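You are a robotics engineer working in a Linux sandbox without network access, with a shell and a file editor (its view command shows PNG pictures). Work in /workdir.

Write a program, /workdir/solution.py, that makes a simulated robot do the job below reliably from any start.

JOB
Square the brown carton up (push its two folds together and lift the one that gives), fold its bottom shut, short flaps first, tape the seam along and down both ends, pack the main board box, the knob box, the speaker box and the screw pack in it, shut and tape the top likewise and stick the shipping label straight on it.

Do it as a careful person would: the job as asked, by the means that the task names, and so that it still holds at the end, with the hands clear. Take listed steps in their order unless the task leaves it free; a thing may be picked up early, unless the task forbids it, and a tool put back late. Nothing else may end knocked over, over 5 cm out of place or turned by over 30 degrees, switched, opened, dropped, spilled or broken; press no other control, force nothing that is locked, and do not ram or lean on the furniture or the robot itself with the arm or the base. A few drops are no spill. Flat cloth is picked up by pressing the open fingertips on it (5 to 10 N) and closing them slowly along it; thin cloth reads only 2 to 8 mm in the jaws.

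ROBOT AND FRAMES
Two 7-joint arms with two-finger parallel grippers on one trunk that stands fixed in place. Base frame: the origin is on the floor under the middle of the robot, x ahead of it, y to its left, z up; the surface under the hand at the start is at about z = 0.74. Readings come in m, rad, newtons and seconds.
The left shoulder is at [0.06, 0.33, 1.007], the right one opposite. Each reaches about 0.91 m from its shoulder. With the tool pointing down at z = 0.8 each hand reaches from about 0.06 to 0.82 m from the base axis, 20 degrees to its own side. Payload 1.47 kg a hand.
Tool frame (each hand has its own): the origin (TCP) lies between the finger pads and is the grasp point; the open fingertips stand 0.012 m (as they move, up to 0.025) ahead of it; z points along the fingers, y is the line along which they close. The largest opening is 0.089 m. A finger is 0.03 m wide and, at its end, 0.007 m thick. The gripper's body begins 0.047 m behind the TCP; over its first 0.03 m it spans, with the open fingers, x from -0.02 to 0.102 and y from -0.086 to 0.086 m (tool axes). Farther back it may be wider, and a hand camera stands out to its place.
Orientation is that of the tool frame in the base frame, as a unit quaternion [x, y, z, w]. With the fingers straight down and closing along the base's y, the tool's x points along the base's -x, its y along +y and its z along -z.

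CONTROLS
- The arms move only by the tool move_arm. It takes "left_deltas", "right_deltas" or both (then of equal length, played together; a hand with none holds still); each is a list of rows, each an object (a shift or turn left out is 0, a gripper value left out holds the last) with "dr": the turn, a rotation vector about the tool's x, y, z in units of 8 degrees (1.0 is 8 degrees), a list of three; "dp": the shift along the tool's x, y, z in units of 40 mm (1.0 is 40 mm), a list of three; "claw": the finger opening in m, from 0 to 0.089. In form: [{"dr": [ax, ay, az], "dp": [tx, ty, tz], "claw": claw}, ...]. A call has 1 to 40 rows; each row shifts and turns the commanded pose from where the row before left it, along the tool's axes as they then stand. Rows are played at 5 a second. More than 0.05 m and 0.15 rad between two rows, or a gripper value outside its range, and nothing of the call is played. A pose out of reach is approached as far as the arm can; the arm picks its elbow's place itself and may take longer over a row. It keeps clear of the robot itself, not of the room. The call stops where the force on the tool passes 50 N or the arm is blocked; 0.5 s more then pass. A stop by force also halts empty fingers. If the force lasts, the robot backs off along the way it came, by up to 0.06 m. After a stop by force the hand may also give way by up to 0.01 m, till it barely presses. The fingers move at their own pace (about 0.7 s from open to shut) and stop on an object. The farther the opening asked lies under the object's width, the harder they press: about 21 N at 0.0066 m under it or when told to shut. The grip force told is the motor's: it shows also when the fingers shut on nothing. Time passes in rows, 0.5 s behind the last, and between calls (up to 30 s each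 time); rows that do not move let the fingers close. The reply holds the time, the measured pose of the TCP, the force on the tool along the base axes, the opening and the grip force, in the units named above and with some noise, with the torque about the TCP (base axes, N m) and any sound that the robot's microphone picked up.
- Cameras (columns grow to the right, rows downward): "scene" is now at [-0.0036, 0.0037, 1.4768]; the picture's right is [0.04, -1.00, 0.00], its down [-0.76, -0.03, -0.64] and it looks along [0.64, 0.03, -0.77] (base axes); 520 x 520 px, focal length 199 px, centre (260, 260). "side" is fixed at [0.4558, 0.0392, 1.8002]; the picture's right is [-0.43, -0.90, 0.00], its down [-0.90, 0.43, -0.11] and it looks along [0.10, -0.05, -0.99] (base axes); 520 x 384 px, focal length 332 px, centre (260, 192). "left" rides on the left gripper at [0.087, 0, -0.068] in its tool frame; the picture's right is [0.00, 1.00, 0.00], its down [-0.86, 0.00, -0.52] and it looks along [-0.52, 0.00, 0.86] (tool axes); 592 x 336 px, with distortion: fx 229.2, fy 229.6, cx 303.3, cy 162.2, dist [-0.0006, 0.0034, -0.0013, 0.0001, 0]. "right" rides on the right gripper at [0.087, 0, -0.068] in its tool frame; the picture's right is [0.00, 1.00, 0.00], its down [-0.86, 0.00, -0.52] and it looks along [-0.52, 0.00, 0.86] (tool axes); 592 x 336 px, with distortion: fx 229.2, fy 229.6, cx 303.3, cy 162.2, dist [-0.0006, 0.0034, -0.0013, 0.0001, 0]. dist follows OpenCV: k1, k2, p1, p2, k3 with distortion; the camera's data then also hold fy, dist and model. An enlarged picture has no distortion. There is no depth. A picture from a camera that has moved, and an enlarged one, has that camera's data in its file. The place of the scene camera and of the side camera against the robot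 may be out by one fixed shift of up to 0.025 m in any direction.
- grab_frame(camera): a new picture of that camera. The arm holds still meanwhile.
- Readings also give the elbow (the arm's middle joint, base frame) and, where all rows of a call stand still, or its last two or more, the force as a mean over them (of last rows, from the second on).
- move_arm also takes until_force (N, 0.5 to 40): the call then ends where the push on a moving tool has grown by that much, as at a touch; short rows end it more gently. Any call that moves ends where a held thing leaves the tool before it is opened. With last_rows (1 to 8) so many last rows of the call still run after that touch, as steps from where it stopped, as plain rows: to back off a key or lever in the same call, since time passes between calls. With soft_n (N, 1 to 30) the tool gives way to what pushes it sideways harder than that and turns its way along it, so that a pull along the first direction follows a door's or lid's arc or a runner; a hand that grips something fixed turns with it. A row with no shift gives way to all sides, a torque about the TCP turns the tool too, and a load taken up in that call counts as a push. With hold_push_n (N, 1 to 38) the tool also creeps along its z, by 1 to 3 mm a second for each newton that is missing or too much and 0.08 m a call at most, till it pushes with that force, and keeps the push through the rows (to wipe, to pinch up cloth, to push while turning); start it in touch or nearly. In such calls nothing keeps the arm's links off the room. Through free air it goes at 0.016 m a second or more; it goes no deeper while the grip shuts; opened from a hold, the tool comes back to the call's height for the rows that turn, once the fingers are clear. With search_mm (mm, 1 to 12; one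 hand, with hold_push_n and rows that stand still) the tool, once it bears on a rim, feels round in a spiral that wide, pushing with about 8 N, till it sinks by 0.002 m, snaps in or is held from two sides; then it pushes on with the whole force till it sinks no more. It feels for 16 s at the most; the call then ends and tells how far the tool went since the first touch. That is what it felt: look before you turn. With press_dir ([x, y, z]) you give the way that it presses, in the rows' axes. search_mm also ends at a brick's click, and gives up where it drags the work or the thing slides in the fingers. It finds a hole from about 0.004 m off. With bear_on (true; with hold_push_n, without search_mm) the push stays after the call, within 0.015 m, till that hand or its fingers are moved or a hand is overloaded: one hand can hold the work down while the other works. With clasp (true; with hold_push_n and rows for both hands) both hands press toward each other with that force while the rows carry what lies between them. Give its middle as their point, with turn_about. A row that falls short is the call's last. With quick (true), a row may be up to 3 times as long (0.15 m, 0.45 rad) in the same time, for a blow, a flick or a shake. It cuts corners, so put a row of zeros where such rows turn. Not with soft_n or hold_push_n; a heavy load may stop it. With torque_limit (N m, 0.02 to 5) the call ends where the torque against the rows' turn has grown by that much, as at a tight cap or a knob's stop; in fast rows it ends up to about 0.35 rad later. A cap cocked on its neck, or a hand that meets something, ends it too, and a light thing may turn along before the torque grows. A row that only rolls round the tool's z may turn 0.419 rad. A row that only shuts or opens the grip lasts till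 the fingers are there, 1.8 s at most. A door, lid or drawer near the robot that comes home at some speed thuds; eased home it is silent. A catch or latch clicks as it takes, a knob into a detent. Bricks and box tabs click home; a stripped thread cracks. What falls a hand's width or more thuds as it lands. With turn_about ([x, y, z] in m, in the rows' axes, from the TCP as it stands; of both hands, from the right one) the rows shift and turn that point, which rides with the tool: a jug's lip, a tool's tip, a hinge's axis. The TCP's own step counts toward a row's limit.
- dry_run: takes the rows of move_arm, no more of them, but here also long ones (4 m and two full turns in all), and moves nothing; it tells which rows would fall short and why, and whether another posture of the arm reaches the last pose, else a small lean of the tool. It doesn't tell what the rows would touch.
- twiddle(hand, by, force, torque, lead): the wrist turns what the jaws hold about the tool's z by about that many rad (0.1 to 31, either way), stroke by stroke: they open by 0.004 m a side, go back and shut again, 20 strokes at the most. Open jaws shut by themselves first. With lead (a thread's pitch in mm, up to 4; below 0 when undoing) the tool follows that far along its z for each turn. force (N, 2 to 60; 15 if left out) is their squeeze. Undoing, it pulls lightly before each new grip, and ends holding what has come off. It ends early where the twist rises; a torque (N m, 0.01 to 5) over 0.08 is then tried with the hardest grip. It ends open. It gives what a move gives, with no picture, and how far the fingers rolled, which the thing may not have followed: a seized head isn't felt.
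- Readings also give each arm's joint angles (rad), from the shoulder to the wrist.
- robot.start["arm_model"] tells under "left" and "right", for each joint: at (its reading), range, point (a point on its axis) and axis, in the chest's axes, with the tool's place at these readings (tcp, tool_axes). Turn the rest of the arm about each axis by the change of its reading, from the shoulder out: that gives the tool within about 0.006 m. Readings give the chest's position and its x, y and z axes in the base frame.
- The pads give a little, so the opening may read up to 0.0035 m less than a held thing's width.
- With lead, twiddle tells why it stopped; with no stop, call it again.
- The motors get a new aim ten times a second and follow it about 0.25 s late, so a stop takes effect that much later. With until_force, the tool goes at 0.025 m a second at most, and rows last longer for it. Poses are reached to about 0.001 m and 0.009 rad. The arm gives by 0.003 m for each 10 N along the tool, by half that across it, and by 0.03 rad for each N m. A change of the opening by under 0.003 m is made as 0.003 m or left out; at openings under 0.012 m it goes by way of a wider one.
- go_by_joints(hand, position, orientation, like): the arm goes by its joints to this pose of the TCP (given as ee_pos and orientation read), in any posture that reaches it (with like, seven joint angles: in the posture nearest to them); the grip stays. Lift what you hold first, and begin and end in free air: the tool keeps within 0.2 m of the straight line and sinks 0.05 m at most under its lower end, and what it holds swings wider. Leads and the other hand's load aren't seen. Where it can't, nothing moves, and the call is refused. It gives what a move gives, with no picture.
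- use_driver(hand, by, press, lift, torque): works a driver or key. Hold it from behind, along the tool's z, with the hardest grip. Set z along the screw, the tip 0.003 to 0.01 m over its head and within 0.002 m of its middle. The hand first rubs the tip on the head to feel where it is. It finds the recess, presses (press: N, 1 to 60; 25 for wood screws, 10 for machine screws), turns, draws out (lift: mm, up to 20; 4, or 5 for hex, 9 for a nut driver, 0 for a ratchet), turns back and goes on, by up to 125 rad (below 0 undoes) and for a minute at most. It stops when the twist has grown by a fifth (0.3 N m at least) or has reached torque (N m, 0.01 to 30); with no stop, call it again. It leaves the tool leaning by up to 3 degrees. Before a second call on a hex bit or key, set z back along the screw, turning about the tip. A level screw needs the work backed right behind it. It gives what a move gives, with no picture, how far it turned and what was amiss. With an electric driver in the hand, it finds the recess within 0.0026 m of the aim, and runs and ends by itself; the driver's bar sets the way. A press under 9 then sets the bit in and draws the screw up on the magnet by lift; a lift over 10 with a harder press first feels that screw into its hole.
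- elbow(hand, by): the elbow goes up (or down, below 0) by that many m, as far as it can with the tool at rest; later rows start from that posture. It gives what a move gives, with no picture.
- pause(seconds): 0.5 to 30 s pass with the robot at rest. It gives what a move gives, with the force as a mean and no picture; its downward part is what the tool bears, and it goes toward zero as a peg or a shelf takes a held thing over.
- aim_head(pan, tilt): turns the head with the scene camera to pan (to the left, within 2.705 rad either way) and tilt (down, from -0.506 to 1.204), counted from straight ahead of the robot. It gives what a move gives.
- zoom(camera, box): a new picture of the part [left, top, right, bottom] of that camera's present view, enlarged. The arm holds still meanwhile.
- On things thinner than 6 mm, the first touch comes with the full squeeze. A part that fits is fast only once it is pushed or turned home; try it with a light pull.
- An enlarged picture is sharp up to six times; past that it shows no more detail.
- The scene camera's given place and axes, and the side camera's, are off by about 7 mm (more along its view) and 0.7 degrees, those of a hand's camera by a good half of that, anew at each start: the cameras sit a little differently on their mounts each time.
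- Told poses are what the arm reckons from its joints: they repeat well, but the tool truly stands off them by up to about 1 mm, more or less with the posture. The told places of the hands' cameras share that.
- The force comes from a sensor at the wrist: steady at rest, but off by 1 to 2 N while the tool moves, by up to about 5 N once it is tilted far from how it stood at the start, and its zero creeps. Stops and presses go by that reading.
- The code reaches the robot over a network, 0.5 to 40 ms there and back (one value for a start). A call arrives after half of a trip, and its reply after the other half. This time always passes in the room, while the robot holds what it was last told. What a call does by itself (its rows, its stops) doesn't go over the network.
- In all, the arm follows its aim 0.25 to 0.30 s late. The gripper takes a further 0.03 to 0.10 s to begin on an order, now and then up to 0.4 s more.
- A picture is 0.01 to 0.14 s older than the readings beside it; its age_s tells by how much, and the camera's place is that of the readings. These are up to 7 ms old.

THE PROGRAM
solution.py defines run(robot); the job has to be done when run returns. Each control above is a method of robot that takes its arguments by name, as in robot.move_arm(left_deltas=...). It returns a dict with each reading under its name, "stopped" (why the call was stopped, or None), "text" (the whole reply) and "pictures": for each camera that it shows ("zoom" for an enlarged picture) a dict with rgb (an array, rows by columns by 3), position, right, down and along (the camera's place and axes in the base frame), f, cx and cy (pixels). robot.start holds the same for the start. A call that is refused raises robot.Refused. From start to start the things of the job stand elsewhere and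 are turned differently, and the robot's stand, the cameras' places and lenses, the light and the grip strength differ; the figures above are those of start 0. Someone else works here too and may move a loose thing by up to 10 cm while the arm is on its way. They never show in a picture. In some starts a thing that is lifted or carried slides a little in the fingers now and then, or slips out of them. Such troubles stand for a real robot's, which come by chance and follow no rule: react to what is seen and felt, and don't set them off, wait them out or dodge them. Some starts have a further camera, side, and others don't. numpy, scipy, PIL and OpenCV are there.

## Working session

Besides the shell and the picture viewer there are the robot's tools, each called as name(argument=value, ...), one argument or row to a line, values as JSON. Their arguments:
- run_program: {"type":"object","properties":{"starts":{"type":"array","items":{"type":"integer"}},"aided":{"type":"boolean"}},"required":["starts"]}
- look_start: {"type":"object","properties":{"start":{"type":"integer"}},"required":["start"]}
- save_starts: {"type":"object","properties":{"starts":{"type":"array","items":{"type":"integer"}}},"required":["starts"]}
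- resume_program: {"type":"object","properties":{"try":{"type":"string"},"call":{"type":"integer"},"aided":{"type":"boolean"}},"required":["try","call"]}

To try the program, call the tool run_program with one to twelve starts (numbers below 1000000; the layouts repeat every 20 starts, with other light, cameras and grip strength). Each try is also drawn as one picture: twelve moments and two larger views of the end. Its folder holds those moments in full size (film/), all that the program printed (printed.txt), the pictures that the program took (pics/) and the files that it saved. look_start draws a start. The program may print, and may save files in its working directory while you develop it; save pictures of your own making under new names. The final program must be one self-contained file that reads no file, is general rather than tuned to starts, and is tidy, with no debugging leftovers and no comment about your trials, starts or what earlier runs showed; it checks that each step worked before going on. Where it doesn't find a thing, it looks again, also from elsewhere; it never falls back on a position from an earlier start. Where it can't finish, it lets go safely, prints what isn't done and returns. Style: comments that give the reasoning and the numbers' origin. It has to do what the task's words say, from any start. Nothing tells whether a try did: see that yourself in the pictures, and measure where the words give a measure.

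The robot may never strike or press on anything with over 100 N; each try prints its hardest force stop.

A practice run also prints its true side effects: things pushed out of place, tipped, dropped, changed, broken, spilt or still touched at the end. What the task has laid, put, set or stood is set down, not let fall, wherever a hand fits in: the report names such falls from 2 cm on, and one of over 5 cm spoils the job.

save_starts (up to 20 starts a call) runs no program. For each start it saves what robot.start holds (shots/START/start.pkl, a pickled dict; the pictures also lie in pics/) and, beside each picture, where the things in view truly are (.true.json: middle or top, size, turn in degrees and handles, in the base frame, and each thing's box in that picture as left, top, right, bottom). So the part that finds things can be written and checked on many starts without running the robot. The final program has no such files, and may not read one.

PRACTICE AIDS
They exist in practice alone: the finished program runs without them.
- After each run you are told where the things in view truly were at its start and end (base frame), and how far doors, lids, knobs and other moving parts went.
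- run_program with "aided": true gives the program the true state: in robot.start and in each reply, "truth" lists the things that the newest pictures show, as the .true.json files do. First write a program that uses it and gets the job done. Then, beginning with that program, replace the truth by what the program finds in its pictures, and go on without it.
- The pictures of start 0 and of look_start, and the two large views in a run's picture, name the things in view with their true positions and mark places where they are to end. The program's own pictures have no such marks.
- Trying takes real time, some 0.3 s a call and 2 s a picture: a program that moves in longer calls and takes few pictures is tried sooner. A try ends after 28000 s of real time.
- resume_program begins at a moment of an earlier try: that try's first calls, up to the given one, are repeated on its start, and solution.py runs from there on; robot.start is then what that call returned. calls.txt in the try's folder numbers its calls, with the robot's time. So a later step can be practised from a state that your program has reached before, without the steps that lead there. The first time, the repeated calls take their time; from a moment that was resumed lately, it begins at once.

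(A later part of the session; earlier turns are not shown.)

View /tmp/m.png

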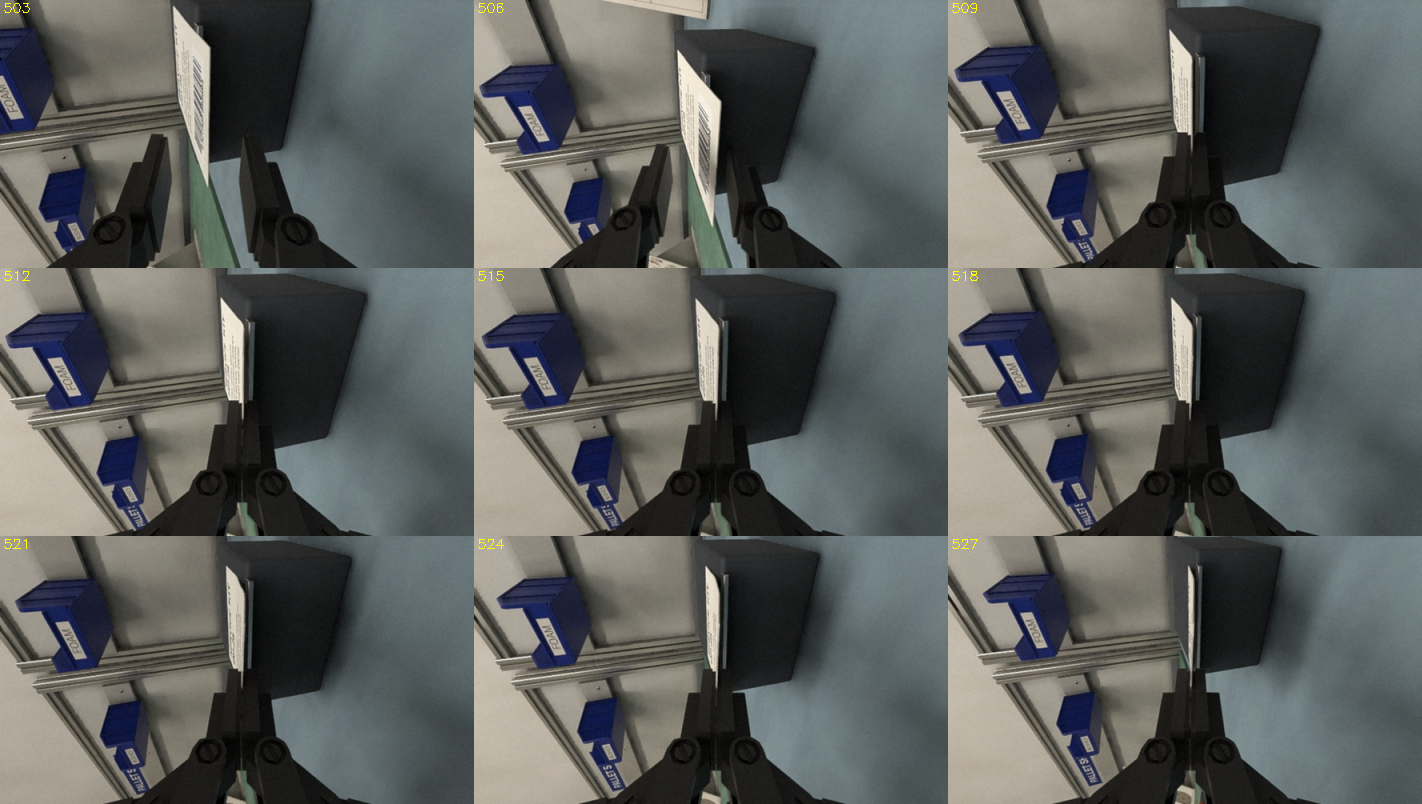

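```bash
cd /workdir; wc -l src/*.py; ls runs | tail -20
```

```text
    15 src/c1.py
    18 src/c2.py
    84 src/devlog.py
    59 src/drops.py
     6 src/ed.py
    12 src/jl.py
    17 src/k5.py
     9 src/k6.py
   152 src/mock.py
   159 src/p1.py
   156 src/p1_v4.py
   299 src/p2.py
   278 src/p2_v2.py
   295 src/p3.py
   282 src/p3_v4.py
   170 src/p4.py
   921 src/p5.py
   660 src/p5_v1.py
   662 src/p5_v2.py
   760 src/p5_v3.py
   834 src/p5_v4.py
    18 src/p6.py
     6 src/sh.py
     5 src/t1.py
    26 src/t2.py
    49 src/v1.py
    12 src/v10.py
    37 src/v2.py
    19 src/v3.py
    47 src/v4.py
    19 src/v5.py
    12 src/v6.py
    16 src/v7.py
    16 src/v8.py
     9 src/v9.py
    13 src/vload.py
    12 src/x1.py
    42 src/x2.py
    11 src/x3.py
  6217 total
055_start9
056_start9
057_start9
058_start9
059_start9
060_start9
061_start15
061_start21
061_start22
061_start25
061_start26
061_start3
061_start30
061_start31
061_start36
061_start38
061_start7
061_start9
062_start25
063_start25
```

```bash
cd /workdir/src; sed -n 1,480p p5.py
```

```text
# ---------------------------------------------------------------- hand poses at the carton

class Rim(NamedTuple):
    """A frame on the carton: m runs along the long walls, and h across them, to the right of m."""
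    c: np.ndarray
    m: np.ndarray
    h: np.ndarray

    def at(self, m=0.0, h=0.0, z=0.0):
        return self.c + self.m * m + self.h * h + Z * z


def rim_of(spot, height):
    return Rim(vec(spot.x, spot.y, TABLE + height), heading(spot.yaw), heading(spot.yaw - 90))


def squeezing(rim, hand, angle, furthest=0):
    """Closed fingers on the flat carton's fold, when the end wall at the raised fold has come up by angle.

    The carton jams at its dead centre unless the fingers bear on the walls that do not turn: the left hand, which is the
    stop, on the lower one, and the right hand, leaning inward, on the upper one. Up to 32 degrees they squeeze with
    about 13 N. Then the right hand slips under its end wall and goes round that wall's hinge, and the left hand leans out
    of the way of the other end wall. Both draw the carton to the right, over the place that it has left."""
    def by_angle(*values):
        return np.interp(angle, (32, 50, 88, 120), values)

    (c, s), slide = cs(angle), 0.073 * (1 - cs(max(angle, furthest))[0])
    if hand == 'left':
        m, z, lean = by_angle(0.107, 0.116, 0.116, 0.116), by_angle(0.0028, 0.006, 0.0105, 0.014), by_angle(12, 22, 38, 52)
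    else:
        radius, lean = by_angle(0.171, 0.16, 0.16, 0.16), by_angle(-5, 35, 50, 50)
        m, z = -0.115 - radius * c, by_angle(-0.003, 0.002, 0.002, 0.002) + radius * s
    return placing((0, SIDE[hand] * 0.007, TIP), rim.at(m - slide, z=z), leaning(SIDE[hand] * rim.m, lean, rim.h))


def beside_fold(rim, hand):
    """Where a hand comes down before it squeezes, some 5 mm clear of the fold."""
    return squeezing(rim, hand, 2).shifted(rim.m * (0.016 if hand == 'left' else -0.019))


def folding(hinge, out, angle, lean, radius=0.068):
    """Closed fingers on the outside of a flap that is folded in by angle."""
    c, s = cs(angle)
    along, normal, R = Z * c - out * s, out * c + Z * s, leaning(out, lean, out)
    nearest = (box(0.015, 0.007, (0,)) @ R.T @ normal).min()
    return placing((0, 0, TIP), hinge + along * radius + normal * (0.002 - nearest), R)


def side_pinch(rim, angle):
    """The long flap at +h, folded in by angle and held by its side edge, which leaves the space over the carton free."""
    c, s = cs(angle)
    along = Z * c - rim.h * s
    return Pose(rim.at(0.113, 0.091, -0.0015) + along * 0.068, frame(-rim.m * cs(65)[1] - along * cs(65)[0], -along))


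def top_pinch(rim):
    """The upright long flap at -h, held from above."""
    return Pose(rim.at(h=-0.091, z=0.08), frame(-Z, -rim.m))


# The gun is held just behind its roll, where its weight twists the grip least.
GUN_GRASP, HANDLE = Pose(vec(-0.04, 0, 0.038), frame(-Z, X)), 0.021


def gun_grasp(shape):
    """The grasp for the gun as it lies, and its width there. Plate up, it is held behind the plate; on edge, by its roll."""
    if shape is GUN or shape is FLIPPED:
        return GUN_GRASP if shape is GUN else Pose(vec(-0.058, 0, 0.035), frame(-Z, X)), HANDLE
    nose, roll, _ = shape.rest.R[2]    # the hand comes from above, as far as the handle and the nose allow
    up = unit(vec(0.6 * min(nose, 0), np.sign(roll), 0))
    return shape.rest.then(Pose(ROLL + 0.032 * up, frame(-up, X))), 0.055


def handle_pinches(shape):
    """Ways to hold the handle that will do for dragging, the straightest first."""
    for roll, tilt in sorted(block((0, 20, -20, 35, -35), (0, 25, -25, 45), (0,))[:, :2].tolist(), key=np.linalg.norm):
        for R in (rot(X, roll) @ leaning(-X, tilt, camera * X) for camera in (1, -1)):
            for x in (-0.065, -0.095, -0.125):
                pose = placing((0, 0, 0.01), shape.rest.carries((x, 0, 0.029)), R)
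                yield pose.raised(max(0.003 - pose.carries(hand_outline(0.042))[:, 2].min(), 0))


def taping(rim, m, z, lean):
    """The gun with its roller's axis at m and z, and its handle leant from upright toward +m."""
    c, s = cs(lean)
    return placing(ROLLER, rim.at(m, z=z), np.column_stack([-Z * c - rim.m * s, Z * s - rim.m * c, -rim.h]))


def label_pinch(point, ahead, pitch):
    """Fingertips at point, one over and one under a label that runs on along ahead."""
    c, s = cs(pitch)
    return placing((0, 0, TIP), point, frame(ahead * c - Z * s, np.cross(ahead, Z)))


BESIDE = 0.036    # the leaflet shows the label on top, to one side of the seam


def laying(rim):
    """The label droops, so it is lowered on an arc about the place for its far edge. Then the fingers draw out."""
    arc = [label_pinch(rim.at(-0.057 + 0.103 * cs(angle)[0], BESIDE, 0.0025 + 0.103 * cs(angle)[1]), -rim.m, pitch)
           for angle, pitch in ((36, 20), (28, 20), (20, 26), (13, 33), (8, 40))]
    return [arc[0].raised(0.04), *arc,
            arc[-1].shifted(rim.m * 0.036 + Z * 0.01), arc[-1].shifted(rim.m * 0.05 + rim.h * 0.15 + Z * 0.1)]


def rubbing(rim, m, h=BESIDE, z=0.028):
    return placing((0, 0, TIP), rim.at(m, h, z), leaning(unit(-rim.h - rim.m), 25, -rim.h))


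def grasps(shape, tilts):
    """Ways to hold an item across its width, as the tool's poses in its frame. The fingers end 4 mm over the table."""
    alongs = (0, -0.012, 0.012) if shape.size[0] > 0.06 else (0,)
    for tilt in tilts:
        for turn in np.arange(0, 360, max(shape.period, 30)):
            for along in alongs:
                point = heading(turn) * along + Z * (0.015 + 0.012 * abs(cs(tilt)[1]))
                yield placing((0, 0, 0.012), point, leaning(heading(turn), tilt, heading(turn)))


# The hand fits only into the middle of the carton, its camera along the seam. So each item goes in there, at this
# m and h, and the long ones are then pushed aside to the last h. That puts all four side by side on the floor.
SLOTS = {'main board box': (-0.051, -0.008, -0.058), 'knob box': (0.051, -0.008, -0.063),
         'speaker box': (-0.036, 0.011, None), 'screw pack': (0.036, 0.011, None)}
INSIDE, OVER = vec(LONG, WIDE) - 0.004, 0.197    # lifted by OVER from the floor, an item passes over the flaps


# ---------------------------------------------------------------- the job

class Job:
    """Every step looks first and checks last, and can be begun again after let_go."""

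    def __init__(self, robot):
        self.bot = Bot(robot)
        self.scene = Scene(self.bot)
        self.height = UPENDED    # of the rim that is uppermost
        self.across = self.along = None       # the carton's two work spots
        self.gun_home = self.gun_rest = None  # where the gun was found, and where it waits meanwhile
        self.packed = set()

    def steps(self):
        closing = [('fold the short flaps of the %s in', self.fold_short_flaps),
                   ('fold one long flap of the %s in', self.fold_far_flap),
                   ('turn the seam of the %s toward the robot', lambda: self.swing(self.along)),
                   ('fold the other long flap of the %s in', self.fold_last_flap),
                   ('tape the %s', self.tape)]
        return [('find the things', self.look_round),
                ('make room', self.make_room),
                ('square the carton up', self.square_up),
                ('stand it on its head', self.tip_up),
                *[(what % 'bottom', step) for what, step in closing],
                ('put the tape gun down', lambda: self.put_gun(self.gun_rest)),
                ('turn the carton over', self.turn_over),
                *[('pack the ' + name, lambda name=name: self.pack(name)) for name in SLOTS],
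                *[(what % 'top', step) for what, step in closing],
                ('put the tape gun back', lambda: self.put_gun(self.gun_home)),
                ('peel the label off', self.peel_label),
                ('lay the label on', self.lay_label),
                ('rub the label down', self.rub_label)]

    def look_round(self):
        """The work spots lie where both arms work well, far enough from the table's edge to carry the carton, and
        far enough from the label feeder for the left hand to come down between them."""
        self.scene.survey()
        self.gun_home = self.gun_rest = self.scene.spots['gun']
        edge = next(x for x in np.arange(0.1, 0.6, 0.005) if self.scene.margin((x, -0.15)) > 0)
        feeder = self.scene.spots['label'].pose.carries(LABEL.corners)
        x = max(0.5, edge + 0.11)
        self.across = Spot(max(0.47, edge + 0.075), -0.135, 90)
        self.along = Spot(x, max(min([-0.165, *feeder[feeder[:, 0] < x + 0.12, 1] - 0.275]), -0.2), 180)

    # ------------------------------------------------------------ taking and setting down

    def is_easy(self, hand, *paths):
        return all(self.bot.plan(hand, path)[1].min() < 2 for path in paths)

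    def room(self, name, at, width):
        """How near the hand comes to other things when it goes down on this one."""
        return gap(hand_outline(width + 0.014), [at.backed(0.13), at], self.bot.obstacles(name))

    def take(self, hand, name, grasp, width, way=()):
        """Grips a thing on the table and lifts it, after a last look with the hand's camera."""
        bot, scene = self.bot, self.scene
        shape, spot = scene.shapes[name], scene.spots[name]
        bot.reach(hand, spot.pose.then(grasp).backed(0.13), spot.pose.then(grasp), *way)
        bot.grip(hand, 0.089)
        bot.move(**{hand: spot.pose.then(grasp).backed(0.05)}, step=0.025)
        expect(scene.look(name, shape, spot, 0.02, hand, 10), 'the %s is not where it was' % name)
        if shape.period < 30:
            scene.note(name, shape, scene.spots[name]._replace(yaw=spot.yaw))
        expect(scene.spots[name].matches(spot, 0.012, 10), 'the %s has been moved' % name)
        self.lift(hand, name, grasp, width, width + 0.014)

    def lift(self, hand, name, grasp, width, opening):
        bot, scene = self.bot, self.scene
        at = scene.spots[name].pose.then(grasp)
        bot.sync(hand)
        bot.move(**{hand: at.backed(0.045)}, claw=opening, rest=3)
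        bot.touch(hand, at, 6)
        expect(np.linalg.norm(bot.pose(hand).p - at.p) < 0.004, 'the fingers met something at the ' + name)
        expect(abs(bot.grip(hand, 0) - width) < 0.005, 'the fingers missed the ' + name)
        bot.held[hand] = Hold(name, grasp, width, scene.shapes[name].corners)
        del bot.solids[name]
        swerve = max([0 * X] + [0.02 * heading(a) for a in range(0, 360, 45)],    # from under the label's overhang
                     key=lambda by: min(gap(bot.outline(hand), [at.raised(0.04).shifted(by)], bot.solids['label']), 0.008))
        bot.move(**{hand: [at.raised(0.01), at.raised(0.035).shifted(swerve), at.raised(0.1).shifted(swerve)]}, step=0.015)

    def set_down(self, hand, spot, floor=0.0, over=0.1, slowly=0.025, stack=0.03):
        """Lowers what the hand holds till it stands, no higher than stack over the floor, lets go and backs off."""
        bot, scene = self.bot, self.scene
        name, grasp, width, _ = bot.held[hand]
        at = spot.pose.raised(floor).then(grasp)
        bot.reach(hand, at.raised(over), at)
        bot.move(**{hand: at.raised(slowly)}, step=0.02, rest=1)
        bot.touch(hand, at.raised(-0.012), 8)    # enough to right a thing that has turned in the jaws
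        if bot.pose(hand).p[2] - at.p[2] > stack:
            bot.move(**{hand: at.raised(over)}, step=0.02)
            raise Stuck('the %s came down on something' % name)
        del bot.held[hand]
        scene.note(name, scene.shapes[name], spot)
        bot.grip(hand, width + 0.01)
        bot.sync(hand)
        bot.leave(**{hand: Z * 0.032 if floor else -over * at.R[:, 2]})

    def gun_lies(self, spot):
        self.scene.locate('gun')
        return self.scene.shapes['gun'] is GUN and self.scene.spots['gun'].matches(spot, 0.025, 15)

    def put_gun(self, spot):
        if 'gun' in self.scene.fallen:    # it may have knocked the carton along
            self.scene.locate('carton', turn=45)
        if 'right' in self.bot.held or not self.gun_lies(spot):
            self.move_gun(spot)

    def move_gun(self, goal):
        """Lays the gun down at goal, plate down, however it lies now."""
        bot, scene = self.bot, self.scene
        for _ in range(4):
            if 'right' in bot.held:
                break
            shape, spot = scene.shapes['gun'], scene.spots['gun']
            grasp, width = gun_grasp(shape)
            if self.gun_lack(spot) > 0.012:
                self.drag_gun()
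            elif width > HANDLE:
                self.lay_gun_flat(goal)
            else:
                self.take('right', 'gun', grasp, width, [goal.pose.then(grasp).raised(0.1)])
        expect('right' in bot.held, 'the gun cannot be taken')
        scene.gun_has_slid()
        self.set_down('right', goal)
        if scene.shapes['gun'] is FLIPPED:
            self.turn_gun_over()
            self.set_down('right', goal)
        bot.park('right')
        expect(self.gun_lies(goal), 'the gun does not lie where it should')

    def gun_lack(self, spot):
        """How much room and reach the right hand would lack to take the gun from this spot with ease."""
        grasp, width = gun_grasp(self.scene.shapes['gun'])
        at = spot.pose.then(grasp)
        return max(0.012 - self.room('gun', at, width), 0) + np.linalg.norm(self.bot.arms['right'].pull(at.backed(0.4).p, 0.685))

    def refind_gun(self, spot):
        self.scene.note('gun', self.scene.shapes['gun'], spot)
        self.scene.fallen.add('gun')
        self.bot.park('right')
        self.scene.locate('gun')

    def lay_gun_flat(self, near):
        """Lifts a gun that stands on edge, and lets it go well past its balance, so that it sinks onto its plate."""
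        bot, scene = self.bot, self.scene
        rest, (grasp, width) = scene.shapes['gun'].rest, gun_grasp(scene.shapes['gun'])
        R = rot(X, math.copysign(42, rest.R[2, 1]))
        tilted = Pose(-Z * (GUN.corners @ R.T)[:, 2].min(), R)
        start, laid, others = scene.spots['gun'], tilted.then(rest.inverse()).then(grasp), bot.obstacles('gun')
        outline = np.vstack([hand_outline(width + 0.01), laid.inverse().then(tilted).carries(GUN.corners)])
        for spot in (Spot(near.x - dx, near.y - dy, start.yaw + turn) for turn in (0, 45, -45, 90, -90, 135, -135)
                     for dx in (0, 0.06) for dy in (0, 0.06)):
            at, to = start.pose.then(grasp), spot.pose.then(laid)
            way = [at.backed(0.13), at, at.raised(0.1), to.raised(0.1), to, to.backed(0.1)]
            if (min(map(scene.margin, spot.pose.carries(GUN.corners))) > -0.03 and gap(GUN.corners, [spot.pose], others) > 0.03
                    and gap(outline, way[2:5], others) > min(gap(outline, way[2:3], others) - 0.003, 0.02)
                    and self.is_easy('right', way)):
                break
        else:
            raise Stuck('there is no room to lay the gun down')
        bot.reach('right', *way)
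        self.lift('right', 'gun', grasp, width, 0.089)
        bot.held['right'], scene.shapes['gun'] = Hold('gun', laid, width, tilted.carries(GUN.corners)), GUN
        scene.fallen.add('gun')
        self.set_down('right', spot)
        self.refind_gun(spot)

    def drag_gun(self):
        """Pinches the handle from wherever the hand fits, and slides the gun to a better place."""
        bot, scene = self.bot, self.scene
        shape, spot, others = scene.shapes['gun'], scene.spots['gun'], bot.obstacles('gun')
        corners, hand = shape.corners, hand_outline(0.042)
        least = min(gap(corners, [spot.pose], others) - 0.002, 0.01)
        ends = [Spot(*(spot.pose.p + heading(a) * far)[:2], spot.yaw + turn)
                for far in (0.04, 0.08, 0.12, 0.18) for turn in (0, 30, -30) for a in range(0, 360, 30)]
        ends = [end for end in ends if scene.margin(end) > 0.08 and gap(corners, [spot.pose, end.pose], others) > least]
        pinches = [pinch for pinch in handle_pinches(shape) if gap(hand, [spot.pose.then(pinch)], bot.solids['gun'][1:]) > 0]
        for end in sorted(ends, key=self.gun_lack)[:10]:
            for at, to in ((spot.pose.then(pinch), end.pose.then(pinch)) for pinch in pinches):
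                way = [at.backed(0.1), at, to, to.backed(0.1)]
                if gap(hand, way, others) > 0.005 and self.is_easy('right', way):
                    print('drag', np.round(spot, 3), np.round(end, 3), self.gun_lack(end), spot.pose.inverse().then(at))
                    bot.reach('right', *way)
                    bot.move(right=at.backed(0.05), claw=0.042, rest=3)
                    bot.touch('right', at, 6)
                    bot.grip('right', 0)
                    bot.move(right=to, step=0.01, turn=0.06)
                    bot.grip('right', 0.042)
                    bot.sync('right')
                    bot.move(right=way[-1], step=0.02)
                    return self.refind_gun(end)
        raise Stuck('the gun cannot be got at')

    def turn_gun_over(self):
        """The right hand holds the gun up, nose down. The left one takes the handle's end and rolls it half a turn,
        and the right one takes it back. This is done to the left of the carton, where the left arm reaches so high."""
        bot, scene = self.bot, self.scene
        grasp, left = gun_grasp(FLIPPED)[0], heading(75)
        hanging = [placing((-0.04, 0, 0.029), vec(self.across.x, 0.17, 1.11), frame(rot(Z, -turn) @ left, -Z))
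                   for turn in (0, 90, 180)]
        ends = [gun.then(Pose(vec(-0.135, 0, 0.029), frame(X, Z))) for gun in hanging]
        before, after = hanging[0].then(FLIP.inverse()).then(grasp), hanging[-1].then(GUN_GRASP)
        beside = after.shifted(Z * 0.17 - Y * 0.5)
        way = [Pose(vec(0.45, -0.52, 1.05), frame(-Z, heading(-30))),
               beside.shifted(-0.1 * Y).then(Pose(0 * X, rot(Y, -45))), beside, after.raised(0.17)]
        self.take('right', 'gun', grasp, HANDLE, way + [before])
        bot.move(right=way + [before])
        scene.gun_has_slid()
        bot.move(right=hanging[0].then(FLIP.inverse()).then(bot.held['right'].grasp), step=0.01)
        bot.reach('left', ends[0].shifted(left * 0.08), *ends)
        bot.grip('left', 0.06)
        bot.move(left=ends[0], step=0.01, rest=2)
        expect(abs(bot.grip('left', 0) - HANDLE) < 0.005, 'the left hand missed the gun')
        hold = bot.held.pop('right')
        bot.held['left'] = hold._replace(grasp=FLIP.then(hanging[0].inverse()).then(ends[0]))
        bot.grip('right', 0.06)
        bot.move(right=after.backed(0.09), step=0.02)
        bot.move(left=ends[1:])
        bot.move(right=after, step=0.01, rest=2)
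        expect(abs(bot.grip('right', 0) - HANDLE) < 0.005, 'the right hand missed the gun')
        del bot.held['left']
        bot.held['right'], scene.shapes['gun'] = Hold('gun', GUN_GRASP, HANDLE, GUN.corners), GUN
        bot.grip('left', 0.06)
        bot.leave(left=left * 0.1)
        bot.park('left')
        bot.move(right=way[::-1])
        scene.gun_has_slid()

    def let_go(self, keep=()):
        """Puts back what the hands hold, and takes them out of the way."""
        bot, scene = self.bot, self.scene
        bot.sync(*HANDS)
        for hand in HANDS * 2:
            try:
                if hand not in bot.held and rows_between(bot.pose(hand), PARK[hand], 0.01, 0.05) > 1:
                    bot.grip(hand, min(bot.opening(hand) + 0.008, 0.089))
                    bot.give_way(hand, -0.03 * bot.pose(hand).R[:, 2])
                bot.give_way(hand, Z * np.clip(TABLE + 0.3 - bot.pose(hand).p[2], 0, 0.22))
                if hand in bot.held and bot.held[hand].name not in keep:
                    scene.fallen.add(bot.held[hand].name)
                    self.set_down(hand, scene.spots[bot.held[hand].name], slowly=0.09, stack=0.09)
                bot.park(hand)
            except (Stuck, bot.robot.Refused) as trouble:
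                print('The %s hand could not get clear: %s' % (hand, trouble))
                bot.sync(hand)
        while bot.lost:
            name, pose = bot.lost.popitem()
            scene.note(name, scene.shapes[name], spot_of(pose))
            scene.fallen.add(name)

    # ------------------------------------------------------------ making room

    def squeeze_room(self, hand, u, solids):
        """How near a hand comes to the solids when it squares the carton, working u off the fold's middle."""
        rim = rim_of(self.scene.spots['carton'], 0)
        rim = rim._replace(c=rim.at(h=u))
        first = beside_fold(rim, hand)
        return gap(hand_outline(0), [first.raised(0.1), first] + [squeezing(rim, hand, a) for a in range(10, 121, 10)], solids)

    def squeeze_place(self):
        solids = self.bot.obstacles('carton')
        return max((0, -0.015, 0.015, -0.03, 0.03),
                   key=lambda u: min([0.012] + [self.squeeze_room(hand, u, solids) for hand in HANDS]))

    def hinders(self, shape, spot):
        """Whether a thing at this spot would be in the way of squaring the carton or of the work on it."""
        zone = Solid(Spot(self.along.x + 0.04, self.along.y, 0), (0.46, 0.36, 0.1))
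        if zone.distance(spot.pose.carries(shape.corners)).min() < 0:
            return True
        flat = self.scene.shapes['carton'] is FLAT
        return flat and min(self.squeeze_room(hand, self.squeeze_place(), shape.solids(spot)) for hand in HANDS) < 0.006

    def make_room(self):
        scene = self.scene
        scene.locate('carton', turn=45)
        for name in ITEMS:
            scene.locate(name)
            if self.hinders(scene.shapes[name], scene.spots[name]):
                self.move_aside(name)
        scene.locate('gun')
        if self.hinders(scene.shapes['gun'], scene.spots['gun']):
            aside = [self.gun_home._replace(y=self.gun_home.y - dy) for dy in np.arange(0.03, 0.16, 0.01)]
            self.gun_rest = next((s for s in aside if not self.hinders(GUN, s._replace(y=s.y + 0.01))), aside[-1])
            self.move_gun(self.gun_rest)

    def move_aside(self, name):
        """Sets an item on a free spot that the left hand reaches with ease."""
        shape, spot = self.scene.shapes[name], self.scene.spots[name]
        width = shape.size[1]
        others, corners = self.bot.obstacles(name), np.vstack(shape.parts)
        places = sorted(block(np.arange(0.3, 0.7, 0.02), np.arange(0.08, 0.42, 0.02), (0,)),
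                        key=lambda p: math.dist(p[:2], (0.5, 0.2)))
        free = [s for p in places for s in (Spot(*p[:2], yaw) for yaw in (0, 90, 180, 270))
                if self.scene.margin(s) > shape.size[0] / 2 + 0.015 and gap(corners, [s.pose], others) > 0.03]
        free = [s for s in free[:60] if not self.hinders(shape, s)]
        rooms = [(self.room(name, spot.pose.then(g), width), g) for g in grasps(shape, (0, 15, -15, 28, -28, 40, -40))]
        for room, grasp in sorted(rooms, key=lambda pair: -min(pair[0], 0.004)):
            at = spot.pose.then(grasp)
            for hand in HANDS if room > -0.003 else ():
                if self.is_easy(hand, [at.backed(0.13), at]):
                    for target in free[:12]:
                        to = target.pose.then(grasp)
                        if self.room(name, to, width) > 0.01 and self.is_easy(hand, [to.raised(0.1), to]):
                            self.take(hand, name, grasp, width)
                            self.set_down(hand, target)
                            self.bot.park(hand)
                            return
        raise Stuck('the %s cannot be taken' % name)

    # ------------------------------------------------------------ moving the carton

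    def approach(self, **paths):
        """Brings the hands to the starts of their paths, and makes sure that the carton has not been moved meanwhile."""
        spot = self.scene.spots['carton']
        for hand, path in paths.items():
            self.bot.reach(hand, *path)
        if not self.scene.stands('carton'):
            self.bot.park(*paths)
            self.scene.locate('carton', turn=45)
            expect(self.scene.spots['carton'].matches(spot, 0.004, 2), 'the carton has been moved')
            for hand, path in paths.items():
                self.bot.reach(hand, *path)

    def see_carton(self, shut=False, hands=HANDS):
        self.scene.locate('carton', standing(self.height, shut), hands=hands, turn=45)
        return rim_of(self.scene.spots['carton'], self.height)

    def square_up(self):
        if self.scene.shapes['carton'] is FLAT:
            self.make_room()
            self.push_folds()
        expect(abs(self.lean_of_tube()) < 8, 'the carton does not stay square')

    def lean_of_tube(self, around=None):
        tube = self.scene.locate('carton', TUBE, around, 0.05, (), 20)
        return math.degrees(math.asin(tube.R[:, 2] @ tube.R[:, 0]))

    def push_folds(self):
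        """Pushes the folds together and lifts the one that gives.

        Card springs back by half at first and less the longer it is held, so the walls are held at 135 degrees
        till they stay square."""
        bot, spot, sunk = self.bot, self.scene.spots['carton'], {}
        middle = rim_of(spot, 0)
        rim = middle._replace(c=middle.at(h=self.squeeze_place()))

        def way(*angles):
            return {h: [squeezing(rim, h, angle).raised(sunk.get(h, 0)) for angle in angles] for h in HANDS}

        beside = {hand: beside_fold(rim, hand) for hand in HANDS}
        self.approach(**{h: [beside[h].raised(0.1), beside[h]] + path for h, path in way(32, 50, 88, 120).items()})
        bot.move(**{h: beside[h].raised(0.04) for h in HANDS}, claw=0, rest=3)
        for hand in HANDS:    # the folds are only 7 mm thick, so the table's height is felt
```

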